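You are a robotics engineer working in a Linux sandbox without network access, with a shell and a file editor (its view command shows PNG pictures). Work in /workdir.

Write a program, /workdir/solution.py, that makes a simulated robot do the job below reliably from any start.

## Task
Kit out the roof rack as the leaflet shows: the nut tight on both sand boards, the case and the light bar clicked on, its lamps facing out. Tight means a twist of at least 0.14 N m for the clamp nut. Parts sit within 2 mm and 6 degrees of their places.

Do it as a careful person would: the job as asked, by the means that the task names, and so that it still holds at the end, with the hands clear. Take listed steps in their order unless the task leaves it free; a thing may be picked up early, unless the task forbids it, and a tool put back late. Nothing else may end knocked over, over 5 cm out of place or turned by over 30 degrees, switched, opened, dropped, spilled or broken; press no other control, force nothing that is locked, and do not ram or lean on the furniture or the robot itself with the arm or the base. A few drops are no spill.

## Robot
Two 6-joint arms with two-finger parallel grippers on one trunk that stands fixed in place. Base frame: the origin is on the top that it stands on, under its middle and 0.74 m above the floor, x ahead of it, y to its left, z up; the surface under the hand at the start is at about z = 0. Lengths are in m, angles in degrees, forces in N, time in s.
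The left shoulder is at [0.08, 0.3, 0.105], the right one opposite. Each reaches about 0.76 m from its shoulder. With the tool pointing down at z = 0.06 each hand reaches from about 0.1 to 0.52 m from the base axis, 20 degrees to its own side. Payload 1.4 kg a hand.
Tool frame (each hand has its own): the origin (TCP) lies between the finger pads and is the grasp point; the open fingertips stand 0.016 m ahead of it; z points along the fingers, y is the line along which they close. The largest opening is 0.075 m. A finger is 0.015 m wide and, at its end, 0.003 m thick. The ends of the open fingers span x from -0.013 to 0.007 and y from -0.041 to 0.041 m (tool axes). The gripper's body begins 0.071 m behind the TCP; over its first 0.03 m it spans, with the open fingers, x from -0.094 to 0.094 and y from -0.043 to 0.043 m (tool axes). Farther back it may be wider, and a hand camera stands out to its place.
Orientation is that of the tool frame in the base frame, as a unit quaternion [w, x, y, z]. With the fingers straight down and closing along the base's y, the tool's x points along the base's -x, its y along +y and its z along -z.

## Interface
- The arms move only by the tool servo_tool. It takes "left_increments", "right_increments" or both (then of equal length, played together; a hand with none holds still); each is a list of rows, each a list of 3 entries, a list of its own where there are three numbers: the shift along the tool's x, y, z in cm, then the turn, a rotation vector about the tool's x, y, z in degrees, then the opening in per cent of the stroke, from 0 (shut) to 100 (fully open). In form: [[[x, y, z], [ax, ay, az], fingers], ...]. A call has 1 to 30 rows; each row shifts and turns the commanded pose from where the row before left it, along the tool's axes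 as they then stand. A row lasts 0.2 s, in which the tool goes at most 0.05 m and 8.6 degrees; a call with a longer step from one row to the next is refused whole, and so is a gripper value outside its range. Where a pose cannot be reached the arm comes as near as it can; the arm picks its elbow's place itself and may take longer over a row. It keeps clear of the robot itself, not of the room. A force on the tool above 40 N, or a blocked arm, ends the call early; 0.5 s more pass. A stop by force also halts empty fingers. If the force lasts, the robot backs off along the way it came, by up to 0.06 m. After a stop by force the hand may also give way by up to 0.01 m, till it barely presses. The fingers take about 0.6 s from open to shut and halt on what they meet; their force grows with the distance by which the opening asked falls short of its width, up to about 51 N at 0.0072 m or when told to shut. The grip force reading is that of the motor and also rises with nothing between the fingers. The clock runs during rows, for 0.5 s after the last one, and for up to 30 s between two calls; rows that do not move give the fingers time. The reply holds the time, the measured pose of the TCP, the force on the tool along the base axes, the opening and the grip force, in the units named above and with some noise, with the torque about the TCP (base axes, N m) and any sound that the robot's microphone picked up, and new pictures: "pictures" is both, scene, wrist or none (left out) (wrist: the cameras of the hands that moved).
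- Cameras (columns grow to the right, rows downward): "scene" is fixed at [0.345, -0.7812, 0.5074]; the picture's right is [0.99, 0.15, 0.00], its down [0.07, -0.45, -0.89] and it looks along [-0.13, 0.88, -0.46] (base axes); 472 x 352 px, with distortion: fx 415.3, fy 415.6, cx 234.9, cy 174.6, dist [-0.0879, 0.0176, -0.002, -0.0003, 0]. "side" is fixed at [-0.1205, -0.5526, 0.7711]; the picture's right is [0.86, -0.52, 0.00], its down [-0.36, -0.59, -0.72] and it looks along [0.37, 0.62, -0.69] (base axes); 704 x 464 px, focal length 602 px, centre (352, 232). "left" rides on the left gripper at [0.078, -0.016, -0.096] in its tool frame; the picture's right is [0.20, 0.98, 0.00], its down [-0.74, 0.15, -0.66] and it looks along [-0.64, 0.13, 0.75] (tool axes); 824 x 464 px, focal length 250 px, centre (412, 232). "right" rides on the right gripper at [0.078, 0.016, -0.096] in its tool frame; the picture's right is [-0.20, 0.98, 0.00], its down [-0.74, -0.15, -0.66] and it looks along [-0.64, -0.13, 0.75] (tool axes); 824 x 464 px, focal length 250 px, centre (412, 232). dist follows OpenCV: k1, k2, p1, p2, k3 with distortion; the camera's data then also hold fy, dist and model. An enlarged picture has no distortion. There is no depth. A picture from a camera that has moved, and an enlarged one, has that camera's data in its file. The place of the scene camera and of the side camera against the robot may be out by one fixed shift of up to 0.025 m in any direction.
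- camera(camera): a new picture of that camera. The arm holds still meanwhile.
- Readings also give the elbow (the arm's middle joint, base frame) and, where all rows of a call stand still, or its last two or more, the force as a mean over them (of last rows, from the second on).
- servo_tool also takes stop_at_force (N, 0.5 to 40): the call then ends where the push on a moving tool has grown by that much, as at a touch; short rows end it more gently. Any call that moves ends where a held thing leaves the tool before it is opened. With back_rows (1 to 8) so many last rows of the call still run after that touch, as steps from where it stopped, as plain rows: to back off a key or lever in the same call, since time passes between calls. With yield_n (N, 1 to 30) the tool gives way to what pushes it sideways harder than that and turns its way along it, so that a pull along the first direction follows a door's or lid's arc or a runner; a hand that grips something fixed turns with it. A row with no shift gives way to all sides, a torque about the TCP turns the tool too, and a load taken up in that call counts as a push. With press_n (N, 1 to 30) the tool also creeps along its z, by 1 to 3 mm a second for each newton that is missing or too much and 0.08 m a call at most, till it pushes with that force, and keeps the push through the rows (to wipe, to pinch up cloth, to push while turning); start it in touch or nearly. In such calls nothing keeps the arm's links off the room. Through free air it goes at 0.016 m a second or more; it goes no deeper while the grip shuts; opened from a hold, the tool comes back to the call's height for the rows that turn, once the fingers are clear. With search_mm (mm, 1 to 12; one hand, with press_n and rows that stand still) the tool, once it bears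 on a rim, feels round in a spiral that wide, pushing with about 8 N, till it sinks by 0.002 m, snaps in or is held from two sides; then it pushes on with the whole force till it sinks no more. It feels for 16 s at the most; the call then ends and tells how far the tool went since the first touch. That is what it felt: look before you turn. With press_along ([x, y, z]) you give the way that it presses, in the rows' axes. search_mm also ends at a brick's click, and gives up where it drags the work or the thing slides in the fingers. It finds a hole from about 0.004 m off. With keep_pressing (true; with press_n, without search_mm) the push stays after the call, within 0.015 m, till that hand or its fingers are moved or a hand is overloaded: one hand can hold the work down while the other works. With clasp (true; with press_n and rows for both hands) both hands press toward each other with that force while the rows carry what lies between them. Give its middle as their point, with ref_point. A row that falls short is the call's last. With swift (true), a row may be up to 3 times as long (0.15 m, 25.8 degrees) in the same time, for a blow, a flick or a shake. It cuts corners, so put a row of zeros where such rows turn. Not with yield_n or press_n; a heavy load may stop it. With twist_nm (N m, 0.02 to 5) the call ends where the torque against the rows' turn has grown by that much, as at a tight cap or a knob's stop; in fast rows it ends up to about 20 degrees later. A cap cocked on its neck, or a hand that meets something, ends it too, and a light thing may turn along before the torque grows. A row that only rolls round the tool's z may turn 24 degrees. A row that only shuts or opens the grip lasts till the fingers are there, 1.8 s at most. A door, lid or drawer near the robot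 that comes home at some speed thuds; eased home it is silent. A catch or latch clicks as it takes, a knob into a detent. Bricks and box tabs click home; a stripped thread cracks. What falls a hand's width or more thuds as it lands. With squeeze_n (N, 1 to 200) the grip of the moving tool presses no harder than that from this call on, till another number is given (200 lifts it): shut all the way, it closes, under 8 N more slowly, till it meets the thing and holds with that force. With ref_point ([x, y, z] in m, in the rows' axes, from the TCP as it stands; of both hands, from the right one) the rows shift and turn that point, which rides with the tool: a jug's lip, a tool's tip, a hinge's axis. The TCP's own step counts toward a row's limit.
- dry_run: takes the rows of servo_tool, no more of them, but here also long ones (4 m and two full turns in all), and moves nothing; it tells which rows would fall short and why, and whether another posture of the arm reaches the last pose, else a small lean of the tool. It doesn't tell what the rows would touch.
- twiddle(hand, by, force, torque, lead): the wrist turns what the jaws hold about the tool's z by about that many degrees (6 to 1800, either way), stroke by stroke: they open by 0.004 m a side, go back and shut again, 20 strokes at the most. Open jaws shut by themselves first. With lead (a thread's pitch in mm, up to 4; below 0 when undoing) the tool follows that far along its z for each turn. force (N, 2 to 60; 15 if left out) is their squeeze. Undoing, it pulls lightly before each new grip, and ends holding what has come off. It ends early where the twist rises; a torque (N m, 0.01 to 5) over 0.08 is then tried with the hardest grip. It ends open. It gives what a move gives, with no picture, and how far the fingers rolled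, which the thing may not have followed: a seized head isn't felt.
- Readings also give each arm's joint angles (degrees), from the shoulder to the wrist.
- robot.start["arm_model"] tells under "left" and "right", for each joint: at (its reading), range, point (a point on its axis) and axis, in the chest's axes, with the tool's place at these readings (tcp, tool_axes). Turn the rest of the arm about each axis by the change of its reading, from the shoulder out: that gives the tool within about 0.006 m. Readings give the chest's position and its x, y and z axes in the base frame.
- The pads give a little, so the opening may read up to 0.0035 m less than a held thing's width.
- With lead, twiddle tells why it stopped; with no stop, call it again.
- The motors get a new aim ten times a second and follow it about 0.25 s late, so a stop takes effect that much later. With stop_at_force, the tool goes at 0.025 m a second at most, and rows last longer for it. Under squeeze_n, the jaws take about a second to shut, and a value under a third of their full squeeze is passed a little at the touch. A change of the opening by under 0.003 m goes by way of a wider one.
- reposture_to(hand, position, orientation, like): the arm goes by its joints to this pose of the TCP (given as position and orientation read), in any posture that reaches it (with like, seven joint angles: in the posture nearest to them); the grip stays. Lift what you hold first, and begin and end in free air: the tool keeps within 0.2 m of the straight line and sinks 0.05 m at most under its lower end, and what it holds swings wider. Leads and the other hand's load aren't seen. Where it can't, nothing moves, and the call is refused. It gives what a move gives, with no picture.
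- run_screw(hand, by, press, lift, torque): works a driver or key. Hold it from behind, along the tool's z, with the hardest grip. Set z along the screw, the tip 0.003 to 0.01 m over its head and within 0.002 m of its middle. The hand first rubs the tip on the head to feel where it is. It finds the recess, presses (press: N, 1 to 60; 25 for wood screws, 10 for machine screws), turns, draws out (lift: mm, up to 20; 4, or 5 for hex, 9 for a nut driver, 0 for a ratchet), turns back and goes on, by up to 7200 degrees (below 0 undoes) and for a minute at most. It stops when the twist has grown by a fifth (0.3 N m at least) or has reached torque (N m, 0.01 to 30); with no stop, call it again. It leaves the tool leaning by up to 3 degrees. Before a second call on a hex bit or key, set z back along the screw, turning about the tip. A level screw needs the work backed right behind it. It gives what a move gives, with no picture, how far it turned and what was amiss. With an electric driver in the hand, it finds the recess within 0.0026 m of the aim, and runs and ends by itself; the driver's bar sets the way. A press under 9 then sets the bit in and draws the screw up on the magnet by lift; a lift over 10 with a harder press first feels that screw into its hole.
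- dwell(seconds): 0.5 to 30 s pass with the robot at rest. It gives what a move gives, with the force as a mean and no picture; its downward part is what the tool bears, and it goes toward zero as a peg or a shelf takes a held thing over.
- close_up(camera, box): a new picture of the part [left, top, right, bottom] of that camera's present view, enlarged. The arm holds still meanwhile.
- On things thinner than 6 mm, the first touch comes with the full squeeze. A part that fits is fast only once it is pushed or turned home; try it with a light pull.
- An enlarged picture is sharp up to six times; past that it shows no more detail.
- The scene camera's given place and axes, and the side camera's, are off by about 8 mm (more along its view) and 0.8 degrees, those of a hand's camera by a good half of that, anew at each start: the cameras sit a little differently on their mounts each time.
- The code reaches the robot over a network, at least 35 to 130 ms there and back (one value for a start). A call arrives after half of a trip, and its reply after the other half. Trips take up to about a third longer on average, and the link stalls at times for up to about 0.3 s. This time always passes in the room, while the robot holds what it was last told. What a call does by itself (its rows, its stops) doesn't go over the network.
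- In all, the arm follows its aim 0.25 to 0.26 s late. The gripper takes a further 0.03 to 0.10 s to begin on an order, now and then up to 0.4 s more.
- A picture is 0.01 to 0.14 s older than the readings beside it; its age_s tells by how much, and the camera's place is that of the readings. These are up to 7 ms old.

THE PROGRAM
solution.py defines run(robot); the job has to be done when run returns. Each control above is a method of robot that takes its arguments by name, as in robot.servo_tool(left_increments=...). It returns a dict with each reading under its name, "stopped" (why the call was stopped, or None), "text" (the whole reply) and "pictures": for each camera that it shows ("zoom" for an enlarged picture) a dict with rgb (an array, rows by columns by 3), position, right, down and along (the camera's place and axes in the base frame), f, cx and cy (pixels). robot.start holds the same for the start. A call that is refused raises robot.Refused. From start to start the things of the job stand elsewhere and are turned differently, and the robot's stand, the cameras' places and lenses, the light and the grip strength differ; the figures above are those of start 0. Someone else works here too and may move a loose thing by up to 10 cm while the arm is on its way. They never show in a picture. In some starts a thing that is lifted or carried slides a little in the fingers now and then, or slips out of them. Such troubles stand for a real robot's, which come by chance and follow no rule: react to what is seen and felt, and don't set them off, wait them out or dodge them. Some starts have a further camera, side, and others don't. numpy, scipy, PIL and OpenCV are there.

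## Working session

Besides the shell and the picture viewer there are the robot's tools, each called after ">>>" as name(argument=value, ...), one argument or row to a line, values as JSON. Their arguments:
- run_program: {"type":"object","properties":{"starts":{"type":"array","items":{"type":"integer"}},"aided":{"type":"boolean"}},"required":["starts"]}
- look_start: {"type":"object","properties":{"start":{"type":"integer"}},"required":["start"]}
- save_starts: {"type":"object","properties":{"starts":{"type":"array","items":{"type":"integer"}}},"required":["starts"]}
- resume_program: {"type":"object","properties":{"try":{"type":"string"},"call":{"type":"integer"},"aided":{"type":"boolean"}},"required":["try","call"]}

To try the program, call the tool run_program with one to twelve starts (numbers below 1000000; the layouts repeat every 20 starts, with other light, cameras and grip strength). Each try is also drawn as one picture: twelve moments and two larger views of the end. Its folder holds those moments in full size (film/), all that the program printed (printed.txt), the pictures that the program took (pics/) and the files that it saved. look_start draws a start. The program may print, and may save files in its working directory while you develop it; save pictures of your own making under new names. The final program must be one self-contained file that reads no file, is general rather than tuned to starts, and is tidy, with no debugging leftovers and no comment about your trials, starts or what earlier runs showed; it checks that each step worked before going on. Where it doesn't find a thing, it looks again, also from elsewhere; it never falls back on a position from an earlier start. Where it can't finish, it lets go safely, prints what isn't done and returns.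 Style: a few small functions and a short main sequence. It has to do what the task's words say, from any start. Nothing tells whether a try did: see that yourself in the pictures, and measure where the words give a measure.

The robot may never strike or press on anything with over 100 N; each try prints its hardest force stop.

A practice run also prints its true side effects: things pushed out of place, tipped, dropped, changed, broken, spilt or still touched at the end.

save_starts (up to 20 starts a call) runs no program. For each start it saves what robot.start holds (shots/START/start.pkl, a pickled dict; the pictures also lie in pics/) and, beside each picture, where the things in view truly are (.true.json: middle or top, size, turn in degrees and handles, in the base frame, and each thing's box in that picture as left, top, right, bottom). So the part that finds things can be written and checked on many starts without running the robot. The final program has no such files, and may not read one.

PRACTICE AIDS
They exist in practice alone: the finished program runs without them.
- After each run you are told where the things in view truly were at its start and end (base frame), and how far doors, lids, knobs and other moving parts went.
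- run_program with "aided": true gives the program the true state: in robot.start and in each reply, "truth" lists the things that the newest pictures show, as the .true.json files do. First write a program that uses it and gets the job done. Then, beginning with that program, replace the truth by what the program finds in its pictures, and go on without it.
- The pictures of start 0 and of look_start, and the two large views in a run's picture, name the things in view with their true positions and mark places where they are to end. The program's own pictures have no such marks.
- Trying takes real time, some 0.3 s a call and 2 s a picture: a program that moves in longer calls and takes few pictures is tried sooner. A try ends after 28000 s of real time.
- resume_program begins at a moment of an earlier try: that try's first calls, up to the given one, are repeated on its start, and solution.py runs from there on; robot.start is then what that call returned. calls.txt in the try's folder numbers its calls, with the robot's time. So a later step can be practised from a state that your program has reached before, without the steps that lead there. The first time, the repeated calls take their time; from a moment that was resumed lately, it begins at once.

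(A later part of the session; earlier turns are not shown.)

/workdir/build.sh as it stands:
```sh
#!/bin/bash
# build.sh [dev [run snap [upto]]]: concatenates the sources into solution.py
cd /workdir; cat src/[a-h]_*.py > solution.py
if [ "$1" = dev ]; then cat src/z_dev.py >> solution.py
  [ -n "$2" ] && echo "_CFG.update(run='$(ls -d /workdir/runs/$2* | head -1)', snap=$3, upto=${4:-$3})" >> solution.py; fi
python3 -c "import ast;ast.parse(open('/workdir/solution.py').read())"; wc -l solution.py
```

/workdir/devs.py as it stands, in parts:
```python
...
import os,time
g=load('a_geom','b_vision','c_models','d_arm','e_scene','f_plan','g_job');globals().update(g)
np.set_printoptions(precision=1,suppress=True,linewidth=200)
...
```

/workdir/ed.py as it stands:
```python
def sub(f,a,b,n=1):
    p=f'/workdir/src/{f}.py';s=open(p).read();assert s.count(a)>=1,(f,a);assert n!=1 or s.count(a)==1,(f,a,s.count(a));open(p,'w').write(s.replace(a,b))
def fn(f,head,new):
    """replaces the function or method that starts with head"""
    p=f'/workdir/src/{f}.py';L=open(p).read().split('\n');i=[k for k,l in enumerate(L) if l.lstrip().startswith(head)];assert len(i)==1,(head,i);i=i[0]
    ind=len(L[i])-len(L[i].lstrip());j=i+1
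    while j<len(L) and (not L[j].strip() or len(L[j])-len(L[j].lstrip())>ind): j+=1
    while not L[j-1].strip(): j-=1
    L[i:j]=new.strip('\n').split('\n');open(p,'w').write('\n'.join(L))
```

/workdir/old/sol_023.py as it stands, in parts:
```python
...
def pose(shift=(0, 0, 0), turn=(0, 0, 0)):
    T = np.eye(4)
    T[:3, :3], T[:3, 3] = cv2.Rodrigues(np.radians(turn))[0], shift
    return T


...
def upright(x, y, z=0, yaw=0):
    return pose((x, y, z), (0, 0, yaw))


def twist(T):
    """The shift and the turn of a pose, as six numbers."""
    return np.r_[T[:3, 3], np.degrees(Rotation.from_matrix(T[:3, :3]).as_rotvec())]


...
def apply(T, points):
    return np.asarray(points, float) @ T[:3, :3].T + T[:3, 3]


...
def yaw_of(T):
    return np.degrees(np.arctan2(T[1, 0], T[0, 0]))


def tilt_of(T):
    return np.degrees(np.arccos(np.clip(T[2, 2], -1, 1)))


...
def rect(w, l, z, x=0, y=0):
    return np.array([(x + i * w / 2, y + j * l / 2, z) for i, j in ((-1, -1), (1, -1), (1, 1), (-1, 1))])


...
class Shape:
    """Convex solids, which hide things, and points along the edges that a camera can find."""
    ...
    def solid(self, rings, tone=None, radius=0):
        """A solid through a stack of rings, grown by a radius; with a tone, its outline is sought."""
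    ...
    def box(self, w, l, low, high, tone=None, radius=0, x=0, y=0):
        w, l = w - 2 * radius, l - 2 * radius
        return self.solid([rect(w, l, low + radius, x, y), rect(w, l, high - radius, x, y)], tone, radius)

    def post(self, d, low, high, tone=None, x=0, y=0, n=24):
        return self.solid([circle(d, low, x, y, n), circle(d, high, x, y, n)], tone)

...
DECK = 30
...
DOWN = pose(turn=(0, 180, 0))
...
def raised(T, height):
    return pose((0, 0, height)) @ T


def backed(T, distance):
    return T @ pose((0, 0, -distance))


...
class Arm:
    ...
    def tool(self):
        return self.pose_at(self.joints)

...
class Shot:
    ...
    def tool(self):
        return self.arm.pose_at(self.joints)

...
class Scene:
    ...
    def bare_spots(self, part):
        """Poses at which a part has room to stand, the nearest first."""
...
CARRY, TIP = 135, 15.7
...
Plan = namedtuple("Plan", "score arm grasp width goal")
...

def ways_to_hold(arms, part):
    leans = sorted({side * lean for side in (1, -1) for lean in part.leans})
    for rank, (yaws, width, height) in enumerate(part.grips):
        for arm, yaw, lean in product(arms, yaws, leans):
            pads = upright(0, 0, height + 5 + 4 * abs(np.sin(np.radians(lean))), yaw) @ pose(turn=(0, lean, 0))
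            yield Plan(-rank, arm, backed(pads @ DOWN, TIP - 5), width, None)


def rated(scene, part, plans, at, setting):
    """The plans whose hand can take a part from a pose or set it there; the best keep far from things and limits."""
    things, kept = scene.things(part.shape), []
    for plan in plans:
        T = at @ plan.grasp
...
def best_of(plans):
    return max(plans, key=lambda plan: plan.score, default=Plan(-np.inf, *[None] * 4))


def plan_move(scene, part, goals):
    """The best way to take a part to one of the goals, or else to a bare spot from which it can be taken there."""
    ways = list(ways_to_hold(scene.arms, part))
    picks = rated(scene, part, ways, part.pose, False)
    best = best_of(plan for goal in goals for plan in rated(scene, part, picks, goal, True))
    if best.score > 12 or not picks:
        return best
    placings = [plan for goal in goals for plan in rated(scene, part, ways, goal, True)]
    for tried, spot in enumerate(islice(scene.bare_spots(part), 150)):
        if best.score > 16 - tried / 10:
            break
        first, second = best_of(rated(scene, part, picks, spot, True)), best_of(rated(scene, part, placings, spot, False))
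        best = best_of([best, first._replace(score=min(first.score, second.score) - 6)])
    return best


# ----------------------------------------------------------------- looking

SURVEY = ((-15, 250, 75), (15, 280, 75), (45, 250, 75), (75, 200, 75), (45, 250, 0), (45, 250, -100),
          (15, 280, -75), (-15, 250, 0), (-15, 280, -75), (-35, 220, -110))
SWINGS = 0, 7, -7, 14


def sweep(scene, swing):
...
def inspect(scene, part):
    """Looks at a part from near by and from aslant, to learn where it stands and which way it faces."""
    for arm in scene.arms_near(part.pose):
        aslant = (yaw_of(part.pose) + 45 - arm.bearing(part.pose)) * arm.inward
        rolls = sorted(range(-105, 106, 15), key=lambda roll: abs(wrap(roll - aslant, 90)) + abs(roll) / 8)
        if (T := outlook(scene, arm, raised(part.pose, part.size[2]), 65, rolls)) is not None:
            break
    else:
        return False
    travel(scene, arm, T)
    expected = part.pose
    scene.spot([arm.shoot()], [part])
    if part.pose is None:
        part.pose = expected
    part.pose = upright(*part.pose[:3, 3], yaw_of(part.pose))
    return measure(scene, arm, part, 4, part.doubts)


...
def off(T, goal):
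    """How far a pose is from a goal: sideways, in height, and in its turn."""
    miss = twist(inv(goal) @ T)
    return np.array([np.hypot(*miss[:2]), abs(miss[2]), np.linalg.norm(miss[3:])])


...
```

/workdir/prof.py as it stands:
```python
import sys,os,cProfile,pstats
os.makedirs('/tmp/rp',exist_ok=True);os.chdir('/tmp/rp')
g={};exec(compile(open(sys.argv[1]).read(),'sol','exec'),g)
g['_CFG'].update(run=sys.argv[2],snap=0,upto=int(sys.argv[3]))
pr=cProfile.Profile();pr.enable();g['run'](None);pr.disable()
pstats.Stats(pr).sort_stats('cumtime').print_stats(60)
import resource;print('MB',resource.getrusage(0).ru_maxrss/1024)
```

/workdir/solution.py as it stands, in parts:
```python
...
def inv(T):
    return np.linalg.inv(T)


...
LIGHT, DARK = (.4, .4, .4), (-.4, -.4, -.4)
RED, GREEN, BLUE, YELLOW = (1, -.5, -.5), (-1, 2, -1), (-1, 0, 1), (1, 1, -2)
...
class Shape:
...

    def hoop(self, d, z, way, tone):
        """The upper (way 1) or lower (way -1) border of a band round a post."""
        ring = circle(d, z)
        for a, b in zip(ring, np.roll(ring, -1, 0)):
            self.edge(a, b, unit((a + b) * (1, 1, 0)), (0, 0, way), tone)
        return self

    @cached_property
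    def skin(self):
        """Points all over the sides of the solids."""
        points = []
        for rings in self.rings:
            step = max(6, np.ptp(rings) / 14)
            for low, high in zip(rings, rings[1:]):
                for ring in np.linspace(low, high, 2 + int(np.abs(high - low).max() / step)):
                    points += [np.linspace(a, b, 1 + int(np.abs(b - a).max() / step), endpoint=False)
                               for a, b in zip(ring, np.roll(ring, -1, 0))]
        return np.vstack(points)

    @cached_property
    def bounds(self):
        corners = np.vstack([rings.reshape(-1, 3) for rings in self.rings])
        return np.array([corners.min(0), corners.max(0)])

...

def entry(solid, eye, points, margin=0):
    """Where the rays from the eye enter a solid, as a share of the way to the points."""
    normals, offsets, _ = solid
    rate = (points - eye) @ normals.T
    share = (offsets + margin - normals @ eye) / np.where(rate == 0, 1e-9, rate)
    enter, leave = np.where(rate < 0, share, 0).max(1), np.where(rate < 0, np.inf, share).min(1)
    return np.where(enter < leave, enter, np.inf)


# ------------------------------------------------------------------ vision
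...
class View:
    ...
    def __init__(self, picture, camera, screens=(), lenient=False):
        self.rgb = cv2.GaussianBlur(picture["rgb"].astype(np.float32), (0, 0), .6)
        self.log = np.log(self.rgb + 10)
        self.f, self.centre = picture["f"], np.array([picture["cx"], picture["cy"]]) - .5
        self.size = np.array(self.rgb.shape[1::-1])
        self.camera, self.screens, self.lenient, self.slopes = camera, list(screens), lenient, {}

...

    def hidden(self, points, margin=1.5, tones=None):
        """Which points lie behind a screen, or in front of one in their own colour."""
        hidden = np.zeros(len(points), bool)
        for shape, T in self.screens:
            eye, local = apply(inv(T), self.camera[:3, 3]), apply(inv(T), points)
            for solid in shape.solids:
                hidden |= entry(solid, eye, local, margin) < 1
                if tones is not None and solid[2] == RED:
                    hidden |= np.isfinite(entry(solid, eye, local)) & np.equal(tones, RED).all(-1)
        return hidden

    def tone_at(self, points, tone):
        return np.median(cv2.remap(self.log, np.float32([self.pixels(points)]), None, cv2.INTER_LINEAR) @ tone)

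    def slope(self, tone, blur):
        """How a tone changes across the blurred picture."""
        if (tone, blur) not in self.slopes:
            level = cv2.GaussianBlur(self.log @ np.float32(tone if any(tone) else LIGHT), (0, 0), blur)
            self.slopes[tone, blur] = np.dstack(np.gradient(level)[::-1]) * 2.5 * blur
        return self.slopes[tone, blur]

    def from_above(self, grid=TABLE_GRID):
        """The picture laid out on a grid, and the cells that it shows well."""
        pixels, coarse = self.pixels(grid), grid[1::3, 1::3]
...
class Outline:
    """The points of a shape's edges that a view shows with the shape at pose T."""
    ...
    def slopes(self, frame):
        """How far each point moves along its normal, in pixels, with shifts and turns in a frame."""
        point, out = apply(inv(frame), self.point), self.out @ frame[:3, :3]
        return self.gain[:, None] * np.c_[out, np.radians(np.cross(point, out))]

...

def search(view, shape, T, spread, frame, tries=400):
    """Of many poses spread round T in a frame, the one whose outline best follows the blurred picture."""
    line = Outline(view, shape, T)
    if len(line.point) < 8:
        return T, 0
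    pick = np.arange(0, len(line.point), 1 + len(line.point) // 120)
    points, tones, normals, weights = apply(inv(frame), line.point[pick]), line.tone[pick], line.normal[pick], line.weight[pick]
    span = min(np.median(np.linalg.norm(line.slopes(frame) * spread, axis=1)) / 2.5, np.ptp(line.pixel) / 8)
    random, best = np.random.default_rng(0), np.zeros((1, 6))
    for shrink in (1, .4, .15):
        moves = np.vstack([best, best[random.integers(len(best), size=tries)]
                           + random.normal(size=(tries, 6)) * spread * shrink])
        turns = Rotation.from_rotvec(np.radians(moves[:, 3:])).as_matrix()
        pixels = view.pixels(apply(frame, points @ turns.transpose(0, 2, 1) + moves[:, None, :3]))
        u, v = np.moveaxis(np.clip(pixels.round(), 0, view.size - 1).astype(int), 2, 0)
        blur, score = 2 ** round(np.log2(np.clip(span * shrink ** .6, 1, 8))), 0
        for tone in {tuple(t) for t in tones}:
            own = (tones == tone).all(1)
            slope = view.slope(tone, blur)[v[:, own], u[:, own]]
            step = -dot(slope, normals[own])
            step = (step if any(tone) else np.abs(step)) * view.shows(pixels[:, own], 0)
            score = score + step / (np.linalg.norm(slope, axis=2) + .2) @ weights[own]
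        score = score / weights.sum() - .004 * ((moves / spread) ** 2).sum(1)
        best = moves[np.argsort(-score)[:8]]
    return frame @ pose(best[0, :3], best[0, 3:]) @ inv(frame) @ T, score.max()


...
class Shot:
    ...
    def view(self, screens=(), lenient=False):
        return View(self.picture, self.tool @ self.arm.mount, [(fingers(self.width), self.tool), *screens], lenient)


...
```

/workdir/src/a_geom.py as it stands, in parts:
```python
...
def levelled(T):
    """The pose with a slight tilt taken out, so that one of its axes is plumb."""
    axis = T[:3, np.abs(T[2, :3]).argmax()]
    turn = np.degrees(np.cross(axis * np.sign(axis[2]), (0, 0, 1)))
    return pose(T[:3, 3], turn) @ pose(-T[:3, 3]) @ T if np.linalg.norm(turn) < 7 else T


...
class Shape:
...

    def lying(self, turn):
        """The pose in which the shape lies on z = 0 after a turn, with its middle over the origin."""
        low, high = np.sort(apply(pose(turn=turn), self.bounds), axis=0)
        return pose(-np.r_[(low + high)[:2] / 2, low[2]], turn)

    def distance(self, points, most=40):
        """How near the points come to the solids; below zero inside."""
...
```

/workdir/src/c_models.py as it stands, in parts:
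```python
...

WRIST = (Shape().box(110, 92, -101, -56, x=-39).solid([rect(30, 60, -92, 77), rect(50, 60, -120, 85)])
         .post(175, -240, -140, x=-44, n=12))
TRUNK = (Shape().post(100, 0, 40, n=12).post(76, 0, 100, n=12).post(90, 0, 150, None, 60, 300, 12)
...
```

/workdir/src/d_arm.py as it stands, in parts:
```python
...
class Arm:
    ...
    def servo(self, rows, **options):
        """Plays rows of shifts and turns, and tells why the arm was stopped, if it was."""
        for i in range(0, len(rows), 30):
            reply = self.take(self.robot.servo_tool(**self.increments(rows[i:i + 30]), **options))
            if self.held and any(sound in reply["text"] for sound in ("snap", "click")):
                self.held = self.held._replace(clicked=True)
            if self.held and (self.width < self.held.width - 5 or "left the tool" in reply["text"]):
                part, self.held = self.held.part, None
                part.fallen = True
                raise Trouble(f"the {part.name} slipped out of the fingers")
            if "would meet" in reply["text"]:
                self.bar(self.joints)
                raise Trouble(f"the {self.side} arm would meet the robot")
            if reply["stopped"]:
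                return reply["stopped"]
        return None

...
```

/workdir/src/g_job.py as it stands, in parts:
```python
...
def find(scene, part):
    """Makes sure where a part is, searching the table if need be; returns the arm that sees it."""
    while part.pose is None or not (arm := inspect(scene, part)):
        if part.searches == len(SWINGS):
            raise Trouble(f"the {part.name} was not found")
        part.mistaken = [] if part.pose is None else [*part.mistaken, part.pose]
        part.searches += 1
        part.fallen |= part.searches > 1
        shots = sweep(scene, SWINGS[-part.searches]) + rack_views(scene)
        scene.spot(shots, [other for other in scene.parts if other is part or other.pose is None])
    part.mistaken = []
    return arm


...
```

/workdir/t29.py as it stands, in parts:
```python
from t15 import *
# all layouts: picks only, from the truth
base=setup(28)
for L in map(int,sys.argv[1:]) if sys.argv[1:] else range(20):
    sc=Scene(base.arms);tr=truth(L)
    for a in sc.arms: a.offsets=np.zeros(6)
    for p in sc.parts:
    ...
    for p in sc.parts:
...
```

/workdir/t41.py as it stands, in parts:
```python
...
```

```bash
cd /workdir; python3 - <<'E'
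from ed import *
sub('c_models','''WRIST = (Shape().box(110, 92, -101, -56, x=-39).solid([rect(30, 60, -92, 77), rect(50, 60, -120, 85)])
         .post(175, -240, -140, x=-44, n=12))''','''WRIST = (Shape().box(110, 92, -101, -68, x=-39).box(10, 92, -70, -56, x=-89).post(165, -240, -135, x=-44, n=12)
         .solid([rect(30, 60, -92, 77), rect(50, 60, -120, 85)]))''')
fn('a_geom','def lying','''
    def lying(self, turn):
        """The pose in which the shape lies on z = 0 after a turn, with its middle over the origin."""
        skin = apply(pose(turn=turn), self.skin)
        return pose(-np.r_[skin.mean(0)[:2], skin[:, 2].min()], turn)
''')
fn('f_plan','def ways_to_hold','''
def ways_to_hold(arms, part):
    """The grips on a part at each lean of the hand; those that were used before score less."""
    leans = sorted({side * lean for side in (1, -1) for lean in part.leans})
    for rank, (yaws, width, height) in enumerate(part.grips):
        rolled = -yaw_of(part.pose.T[[2, 0, 1]].T[::-1].T) if False else 0
        for arm, yaw, lean in product(arms, yaws, leans):
            pads = upright(0, 0, height + 5 + 4 * abs(np.sin(np.radians(lean))), yaw + rolled) @ pose(turn=(0, lean, 0))
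            grasp = backed(pads @ DOWN, TIP - (5 if abs(lean) < 40 else 4 if abs(lean) == 90 else 1.5))
            used = sum(plan.arm is arm and off(plan.grasp, grasp)[2] < 5 for plan in part.used)
            yield Plan(-rank - 3 * used, arm, grasp, width, None)
''')
sub('f_plan','''        rolled = -yaw_of(part.pose.T[[2, 0, 1]].T[::-1].T) if False else 0
''','''        rolled = np.degrees(np.arctan2(*part.pose[2, 1::-1])) if len(yaws) > 2 and tilt_of(part.pose) > 7 else 0
''')
fn('f_plan','def plan_move','''
def plan_move(scene, part, goals):
    """The best way to take a part to one of the goals, or else to a bare spot from which it can be taken there.

    A toppled part is first stood up on a bare spot; failing that, it is laid down where that can be done."""
    ways, at = list(ways_to_hold(scene.arms, part)), levelled(part.pose)
    picks, toppled = rated(scene, part, ways, at, False), tilt_of(at) > 30
    best = best_of(plan for goal in goals if not toppled for plan in rated(scene, part, picks, goal, True))
    if best.score > 12 or not picks:
        return best
    stops = [(np.eye(4), [plan for goal in goals for plan in rated(scene, part, ways, goal, True)], 6)]
    if toppled:
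        stops += [(part.shape.lying(twist(at)[3:]), [way for way in ways if tilt_of(way.grasp @ DOWN) < 50], 20)]
    for rest, onward, cost in stops:
        for tried, spot in enumerate(islice(scene.bare_spots(part, rest, at), 300)):
            if best.score > 22 - cost - tried / 10:
                break
            first = best_of(rated(scene, part, picks, spot, True))
            if first.score - cost > best.score:
                second = best_of(rated(scene, part, onward, spot, False))
                best = best_of([best, first._replace(score=min(first.score, second.score) - cost)])
    return best
''')
sub('d_arm','''                part, self.held = self.held.part, None
                part.fallen = True
''','''                part, self.held = self.held.part, None
                part.pose, part.fallen = upright(*self.tool[:2, 3], DECK), True
''')
sub('g_job','part.mistaken = [] if part.pose is None else [*part.mistaken, part.pose]','part.mistaken = [*part.mistaken, part.pose] if part.searches and part.pose is not None else []')
sub('g_job','raised(part.pose, part.size[2]), 65, rolls)','raised(part.pose, part.size[2]), 90 if part.fallen else 65, rolls)')
E
(timeout 550 python3 t29.py 1 3 4 16 > o2.txt 2>&1; timeout 500 python3 t41.py 28 1 > o1.txt 2>&1) & timeout 570 python3 prof.py /workdir/old/sol_023.py /workdir/runs/023_start62 1000 | head -70 | cut -c1-130; wait; cat o1.txt o2.txt
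```

```text
the right arm has no free way
The rack is kitted out.
         26940359 function calls (26883678 primitive calls) in 323.461 seconds

   Ordered by: cumulative time
   List reduced from 579 to 60 due to restriction <60>

   ncalls  tottime  percall  cumtime  percall filename:lineno(function)
        1    0.001    0.001  323.467  323.467 sol:1408(run)
        1    0.000    0.000  323.136  323.136 sol:1258(run)
       14    0.000    0.000  322.583   23.042 sol:1249(attempt)
  3272/85    0.081    0.000  322.350    3.792 sol:1347(outer)
      811    0.324    0.000  249.228    0.307 sol:351(match)
19539/4359    0.074    0.000  203.958    0.047 {built-in method builtins.any}
        2    0.000    0.000  203.944  101.972 sol:1260(<genexpr>)
        1    0.000    0.000  203.935  203.935 sol:1014(survey)
     2936   46.690    0.016  161.826    0.055 sol:302(search)
       10    0.043    0.004  159.409   15.941 sol:835(spot)
      351    0.054    0.000  154.466    0.440 sol:869(candidates)
       10    0.001    0.000  118.135   11.814 sol:1391(mount)
       10    0.001    0.000  118.118   11.812 sol:1221(mount)
     9580    5.536    0.001   88.274    0.009 sol:261(__init__)
     2101    4.905    0.002   86.621    0.041 sol:329(refine)
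53011/30605    0.048    0.000   65.101    0.002 {built-in method builtins.max}
   286984   37.515    0.000   62.444    0.000 sol:166(entry)
     9635    2.803    0.000   61.809    0.006 sol:201(hidden)
     2477    0.012    0.000   60.013    0.024 sol:360(<genexpr>)
  1270428   53.809    0.000   53.809    0.000 {method 'reduce' of 'numpy.ufunc' objects}
        9    0.001    0.000   50.326    5.592 sol:1170(seat)
       39    0.000    0.000   45.936    1.178 sol:1103(look_at_both)
       49    0.005    0.000   41.496    0.847 sol:1091(look_at_place)
       13    0.002    0.000   29.912    2.301 sol:1159(align)
   446444   28.303    0.000   28.642    0.000 sol:40(apply)
        2    0.042    0.021   26.804   13.402 sol:794(find_rack)
    27619   12.825    0.000   26.591    0.001 sol:194(pixels)
    33732    5.864    0.000   19.411    0.001 sol:600(forward)
       10    0.000    0.000   18.923    1.892 sol:1069(find)
       10    0.001    0.000   18.922    1.892 sol:1051(inspect)
       49    0.004    0.000   18.739    0.382 sol:1041(measure)
        2    0.001    0.000   17.780    8.890 sol:826(find_leaflets)
    17073    4.199    0.000   17.405    0.001 sol:212(slope)
       62    0.016    0.000   16.816    0.271 sol:926(cross)
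        9    0.001    0.000   16.716    1.857 sol:981(plan_move)
     2698    0.095    0.000   16.658    0.006 sol:643(solve)
       33    0.067    0.002   16.614    0.503 sol:961(rated)
       55    0.002    0.000   16.359    0.297 sol:918(travel)
   419329    0.646    0.000   14.619    0.000 {method 'max' of 'numpy.ndarray' objects}
     3010    0.729    0.000   14.613    0.005 sol:611(converge)
   246280    0.818    0.000   13.598    0.000 sol:36(inv)
       48    0.004    0.000   13.136    0.274 sol:1081(look_at_load)
        9    0.003    0.000   12.774    1.419 sol:1120(pick)
   399931    0.570    0.000   12.609    0.000 {method 'min' of 'numpy.ndarray' objects}
        9    0.000    0.000   12.312    1.368 sol:1214(check)
    26708    4.514    0.000   12.141    0.000 sol:198(shows)
    78160    2.685    0.000   11.577    0.000 sol:48(dot)
    28531    3.277    0.000   10.318    0.000 sol:31(twist)
     6610    4.345    0.001   10.176    0.002 sol:287(crossings)
    88483    0.355    0.000    9.279    0.000 {method 'all' of 'numpy.ndarray' objects}
    97133    0.296    0.000    9.249    0.000 {method 'sum' of 'numpy.ndarray' objects}
     3220    0.217    0.000    9.215    0.003 sol:891(clearance)
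     2530    8.389    0.003    8.389    0.003 {GaussianBlur}
      181    0.019    0.000    8.106    0.045 sol:742(shoot)


[294.7 -69.2   0.    0.    0.   -0.8]
cool b [333.6 348.8] 142 | 3.1 l lean 43 -> [158.  60.   0.] tilt 0 (7s) | 24.0 r lean 0 -> [ 372. -126.   30.] tilt 0 (2s)
green  [206.9 347.3] 96 | -18.3 l lean 90 -> [437.  85.   8.] tilt 90 (72s) | 3.7 l lean 43 -> [230. 168.   0.] tilt 0 (18s) | 21.5 r lean 22 -> [ 329. -184.   30.] tilt 0 (3s)
exting [369.7 205.2] 131 | 3.2 l lean 43 -> [230. 168.   0.] tilt 0 (12s) | 22.2 r lean 22 -> [ 383. -189.   30.] tilt 0 (5s)
cool b [158.3   4.8] 75 | 3.3 l lean 43 -> [158.  60.   0.] tilt 0 (6s) | 24.0 r lean 0 -> [ 372. -126.   30.] tilt 0 (2s)
green  [378.4 258.5] 123 | 3.3 l lean 43 -> [230. 168.   0.] tilt 0 (10s) | 21.5 r lean 22 -> [ 329. -184.   30.] tilt 0 (2s)
exting [234.6 293.2] -87 | 1.5 r lean 43 -> [266. 132.   0.] tilt 0 (8s) | 20.8 r lean 22 -> [ 383. -189.   30.] tilt 0 (5s)
cool b [181.7 263.3] -24 | -16.1 l lean 60 -> [232. 113.  16.] tilt 90 (12s) | 3.2 l lean 43 -> [158.  60.   0.] tilt 0 (8s) | 24.0 r lean 0 -> [ 372. -126.   30.] tilt 0 (2s)
green  [198.4 303.5] -140 | -18.3 l lean 105 -> [200.  -4.   8.] tilt 90 (21s) | 3.8 l lean 43 -> [158.  60.   0.] tilt 0 (7s) | 22.2 r lean 0 -> [ 329. -184.   30.] tilt 0 (2s)
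exting [366.7 264.1] 11 | -18.2 l lean 90 -> [460. 368.   7.] tilt 90 (29s) | 2.9 l lean 43 -> [230. 204.   0.] tilt 0 (6s) | 21.5 r lean 22 -> [ 383. -189.   30.] tilt 0 (4s)
cool b [356.8 225.8] 77 | -15.8 l lean 75 -> [460.  83.  16.] tilt 90 (29s) | 3.5 l lean 43 -> [158.  60.   0.] tilt 0 (8s) | 24.0 r lean 0 -> [ 372. -126.   30.] tilt 0 (1s)
green  [296.5 289.8] 62 | -18.3 l lean 90 -> [210.   0.   8.] tilt 90 (45s) | 3.8 l lean 43 -> [158.  60.   0.] tilt 0 (10s) | 22.2 r lean 0 -> [ 329. -184.   30.] tilt 0 (3s)
exting [ 363.5 -390.2] 152 | 2.7 r lean 43 -> [ 338. -264.    0.] tilt 0 (11s) | 24.5 r lean 0 -> [ 383. -189.   30.] tilt 0 (4s)
1 light bar [582. 203.  38.] 9.0 ('left', array([ -5.3,   0. ,  25.3,   0. , -30. ,   0. ]))
1 cool box [ 168. -294.  161.] 8.6 ('right', array([ -5.3,   0. ,  32.3, -46.6,   0. , 173.9]))
3 cool box [ 146. -241. -107.] 0.5 ('right', array([  0. ,   4. ,  32.4, -17.3,  17.3,  88.8]))
4 cool box [ 148. -273.  -68.] 3.2 ('right', array([  0. ,   6.6,  31.9, -29.7,  29.7,  86.4]))
16 cargo case [ 168. -225. -100.] 8.8 ('right', array([  0. ,  -0. ,  28.7,   0. ,  -0. , 180. ]))
16 cool box [ 168. -327.   11.] 5.1 ('right', array([ -0. ,  -6.6,  31.9,  29.7,  29.7, -86.4]))
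```

```bash
cd /workdir; python3 - <<'E'
from ed import *
sub('c_models','rect(50, 60, -120, 85)','rect(44, 60, -120, 82)')
fn('b_vision','def slope(','''
    def slope(self, tone, blur):
        """The way in which a tone rises across the blurred picture; a sharp rise counts little more than a clear one."""
        if (tone, blur) not in self.slopes:
            level = cv2.GaussianBlur(self.log @ np.float32(tone if any(tone) else LIGHT), (0, 0), blur)
            down, right = np.gradient(level * 2.5 * blur)
            self.slopes[tone, blur] = np.dstack([right, down]) / (np.hypot(right, down) + .2)[..., None]
        return self.slopes[tone, blur]
''')
fn('b_vision','def hidden','''
    def hidden(self, points, margin=1.5, tones=None):
        """Which points lie behind a screen or, if their tone is red, in front of a red one."""
        hidden = np.zeros(len(points), bool)
        for shape, T in self.screens:
            eye, local = apply(inv(T), self.camera[:3, 3]), apply(inv(T), points)
            near = np.flatnonzero(np.isfinite(entry(shape.crate, eye, local, margin)))
            for solid in shape.solids if len(near) else ():
                hidden[near] |= entry(solid, eye, local[near], margin) < 1
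                if tones is not None and solid[2] == RED:
                    hidden |= np.isfinite(entry(solid, eye, local)) & np.equal(tones, RED).all(-1)
        return hidden
''')
sub('a_geom','''    def lying(self''','''    @cached_property
    def crate(self):
        """One solid round the whole shape."""
        return np.vstack([-np.eye(3), np.eye(3)]), np.r_[-self.bounds[0], self.bounds[1]], None

    def lying(self''')
fn('a_geom','def entry','''
def entry(solid, eye, points, margin=0):
    """Where the rays from the eye enter a solid, as a share of the way to the points."""
    normals, offsets, _ = solid
    rate = normals @ (points - eye).T
    share = (offsets + margin - normals @ eye)[:, None] / np.where(rate == 0, 1e-9, rate)
    enter, leave = np.where(rate < 0, share, 0).max(0), np.where(rate < 0, np.inf, share).min(0)
    return np.where(enter < leave, enter, np.inf)
''')
fn('b_vision','def search','''
def search(view, shape, T, spread, frame, tries=400):
    """Of many poses spread round T in a frame, the one whose outline best follows the blurred picture."""
    line = Outline(view, shape, T)
    if len(line.point) < 8:
        return T, 0
    few = np.arange(0, len(line.point), 1 + len(line.point) // 120)
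    points, tones, normals, weights = apply(inv(frame), line.point[few]), line.tone[few], line.normal[few], line.weight[few]
    span = min(np.median(np.linalg.norm(line.slopes(frame) * spread, axis=1)) / 2.5, np.ptp(line.pixel) / 8)
    random, best, sight = np.random.default_rng(0), np.zeros((1, 6)), inv(view.camera) @ frame
    for shrink in (1, .4, .15):
        moves = np.vstack([best, best[random.integers(len(best), size=tries)]
                           + random.normal(size=(tries, 6)) * spread * shrink])
        turns = sight[:3, :3] @ Rotation.from_rotvec(np.radians(moves[:, 3:])).as_matrix()
        x, y, z = np.float32(turns.swapaxes(0, 1) @ points.T + apply(sight, moves[:, :3]).T[..., None])
        u, v = (c * (view.f / np.maximum(z, 1)) + float(centre) for c, centre in zip((x, y), view.centre))
        blur, score = 2 ** round(np.log2(np.clip(span * shrink ** .6, 1, 8))), 0
        for tone in {tuple(t) for t in tones}:
            own = (tones == tone).all(1)
            slope = cv2.remap(view.slope(tone, blur), u[:, own], v[:, own], cv2.INTER_NEAREST)
            step = -slope[..., 0] * normals[own, 0] - slope[..., 1] * normals[own, 1]
            score = score + (step if any(tone) else np.abs(step)) @ weights[own]
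        score = score / weights.sum() - .004 * ((moves / spread) ** 2).sum(1)
        best = moves[np.argsort(-score)[:8]]
    return frame @ pose(best[0, :3], best[0, 3:]) @ inv(frame) @ T, score.max()
''')
sub('b_vision','self.f, self.centre = picture["f"],','self.f, self.centre = float(picture["f"]),')
E
./build.sh dev; cp solution.py /tmp/s.py; timeout 570 python3 prof.py /tmp/s.py /workdir/runs/023_start62 60 | head -40 | cut -c1-130; cat /tmp/rp/log.txt | head -14; grep -A9 SURVEY runs/023_start62/log.txt
```

```text
1507 solution.py
         12408081 function calls (12383757 primitive calls) in 119.460 seconds

   Ordered by: cumulative time
   List reduced from 569 to 60 due to restriction <60>

   ncalls  tottime  percall  cumtime  percall filename:lineno(function)
        1    0.002    0.002  119.464  119.464 sol:1497(run)
        1    0.000    0.000  119.177  119.177 sol:1343(run)
   2147/9    0.062    0.000  118.855   13.206 sol:1435(outer)
        2    0.000    0.000  118.647   59.324 sol:1334(attempt)
15321/108    0.044    0.000  115.847    1.073 {built-in method builtins.any}
        2    0.000    0.000  115.846   57.923 sol:1345(<genexpr>)
        1    0.000    0.000  115.834  115.834 sol:1103(survey)
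      643    0.236    0.000   92.001    0.143 sol:380(match)
        2    0.046    0.023   88.332   44.166 sol:892(spot)
      574    0.060    0.000   76.975    0.134 sol:912(fit)
     2540   16.267    0.006   54.081    0.021 sol:332(search)
11955/6036    0.055    0.000   37.790    0.006 {built-in method builtins.max}
     2108    0.012    0.000   37.388    0.018 sol:389(<genexpr>)
     1466    3.359    0.002   37.307    0.025 sol:358(refine)
     6869    3.508    0.001   31.494    0.005 sol:289(__init__)
     6916    2.030    0.000   16.508    0.002 sol:224(hidden)
    14355    9.307    0.001   15.794    0.001 sol:239(slope)
        2    0.036    0.018   12.939    6.470 sol:847(find_rack)
   103533    9.930    0.000   12.042    0.000 sol:189(entry)
        2    0.001    0.000    7.679    3.839 sol:879(find_leaflets)
   133039    0.416    0.000    7.508    0.000 sol:36(inv)
       28    0.001    0.000    6.714    0.240 sol:983(travel)
       32    0.008    0.000    6.692    0.209 sol:991(cross)
     4294    2.879    0.001    6.559    0.002 sol:317(crossings)
   474645    6.341    0.000    6.341    0.000 {method 'reduce' of 'numpy.ufunc' objects}
    11126    1.762    0.000    6.107    0.001 sol:645(forward)
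    27388    5.231    0.000    5.231    0.000 {remap}
        1    0.000    0.000    5.120    5.120 sol:1082(sweep)
      235    0.016    0.000    4.791    0.020 sol:938(hints)
     1037    2.067    0.002    4.775    0.005 sol:256(blobs)
    11587    1.475    0.000    4.507    0.000 sol:31(twist)
   201348    4.208    0.000    4.360    0.000 sol:40(apply)
[56|183s] SURVEY rack [288.4 -64.2   0.    0.    0.    0.4] sightings [9, 7] [array([ 1.4,  0.1, -0.2, -0.2,  2.6, -0.9]), array([ 0.2,  0.3,  0.2,  0.8,  2.1, -0.2])] [array([501.9, -48. ,   4.2]), array([499. , 568.1,  -0.2])] 
     first sand board [395.8 164.3   3.7   0.   -0.9   4.2] 
     second sand board [389.8 219.   12.    0.3   0.3   3.7] 
     clamp nut [125.6 -40.5   0.5   0.1   0.1   0.1] 
     light bar [452.6 -17.1  -0.6   0.1   0.2  84.1] 
     cargo case [ 129.6 -198.5   -1.4    0.3   -0.7  176.3] 
     cool box [ 372.4 -323.4   -1.7    0.4    0.4 -178.3] 
     green jerry can [ 145.7 -270.7   -0.7    0.1    0.1   96. ] 
     red jerry can [ 407.5 -416.9   -0.9    0.4   -0.  -100.1] 
     extinguisher [ 240.9 -290.9    0.7    0.    -0.1   -2.8]
[56|183s] #### MOUNT first sand board
[59|184s]    measure share 0.88 n 138 [392.2 160.8  10.1  -0.3  -0.3   3.9] True
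[59|184s]  = inspect True
[59|184s]      off [ 224.4 -105.1  -23.9   -0.4   -0.   -86.4]
[56|865s] SURVEY rack [201.9  27.7   0.    0.    0.   -1.3] sightings [9, 7] [array([-2.3, -0.1,  0.3, -0.7, -1.9, -8. ]), array([ 1.8,  0.3, -1.2, -3.9,  0.1,  0.3])] [array([436.9, -20.6,  -0.2]), array([429.3, 648.7,  -1.4])] 
     first sand board [274.6 196.6  12.7   0.1  -0.2 174.5] 
     second sand board [279.8 256.7  13.   -0.    0.8 173.7] 
     clamp nut [133.8 147.5   0.1   0.1   0.1  -0. ] 
     light bar [389.6 177.8  -0.3   0.2   0.5  70.3] 
     cargo case [ 274.1 -297.    -1.5    0.1    0.2  -86.2] 
     cool box [ 178.6 -223.1   -1.4    0.3   -0.6  -88. ] 
     green jerry can [ -59.  -140.    -1.2    0.2    0.3   70.7] 
     red jerry can [ 102.2 -134.7   -1.6    0.2    0.6   21.3] 
     extinguisher [388.2  -9.7  -1.5  -0.2   0.2 108.8]
```

```bash
cd /workdir && wc -l src/* && cat build.sh
```

```text
  195 src/a_geom.py
  209 src/b_vision.py
  167 src/c_models.py
  251 src/d_arm.py
  122 src/e_scene.py
  128 src/f_plan.py
  286 src/g_job.py
  149 src/z_dev.py
 1507 total
#!/bin/bash
# build.sh [dev [run snap [upto]]]: concatenates the sources into solution.py
cd /workdir; cat src/[a-h]_*.py > solution.py
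if [ "$1" = dev ]; then cat src/z_dev.py >> solution.py
  [ -n "$2" ] && echo "_CFG.update(run='$(ls -d /workdir/runs/$2* | head -1)', snap=$3, upto=${4:-$3})" >> solution.py; fi
python3 -c "import ast;ast.parse(open('/workdir/solution.py').read())"; wc -l solution.py
```

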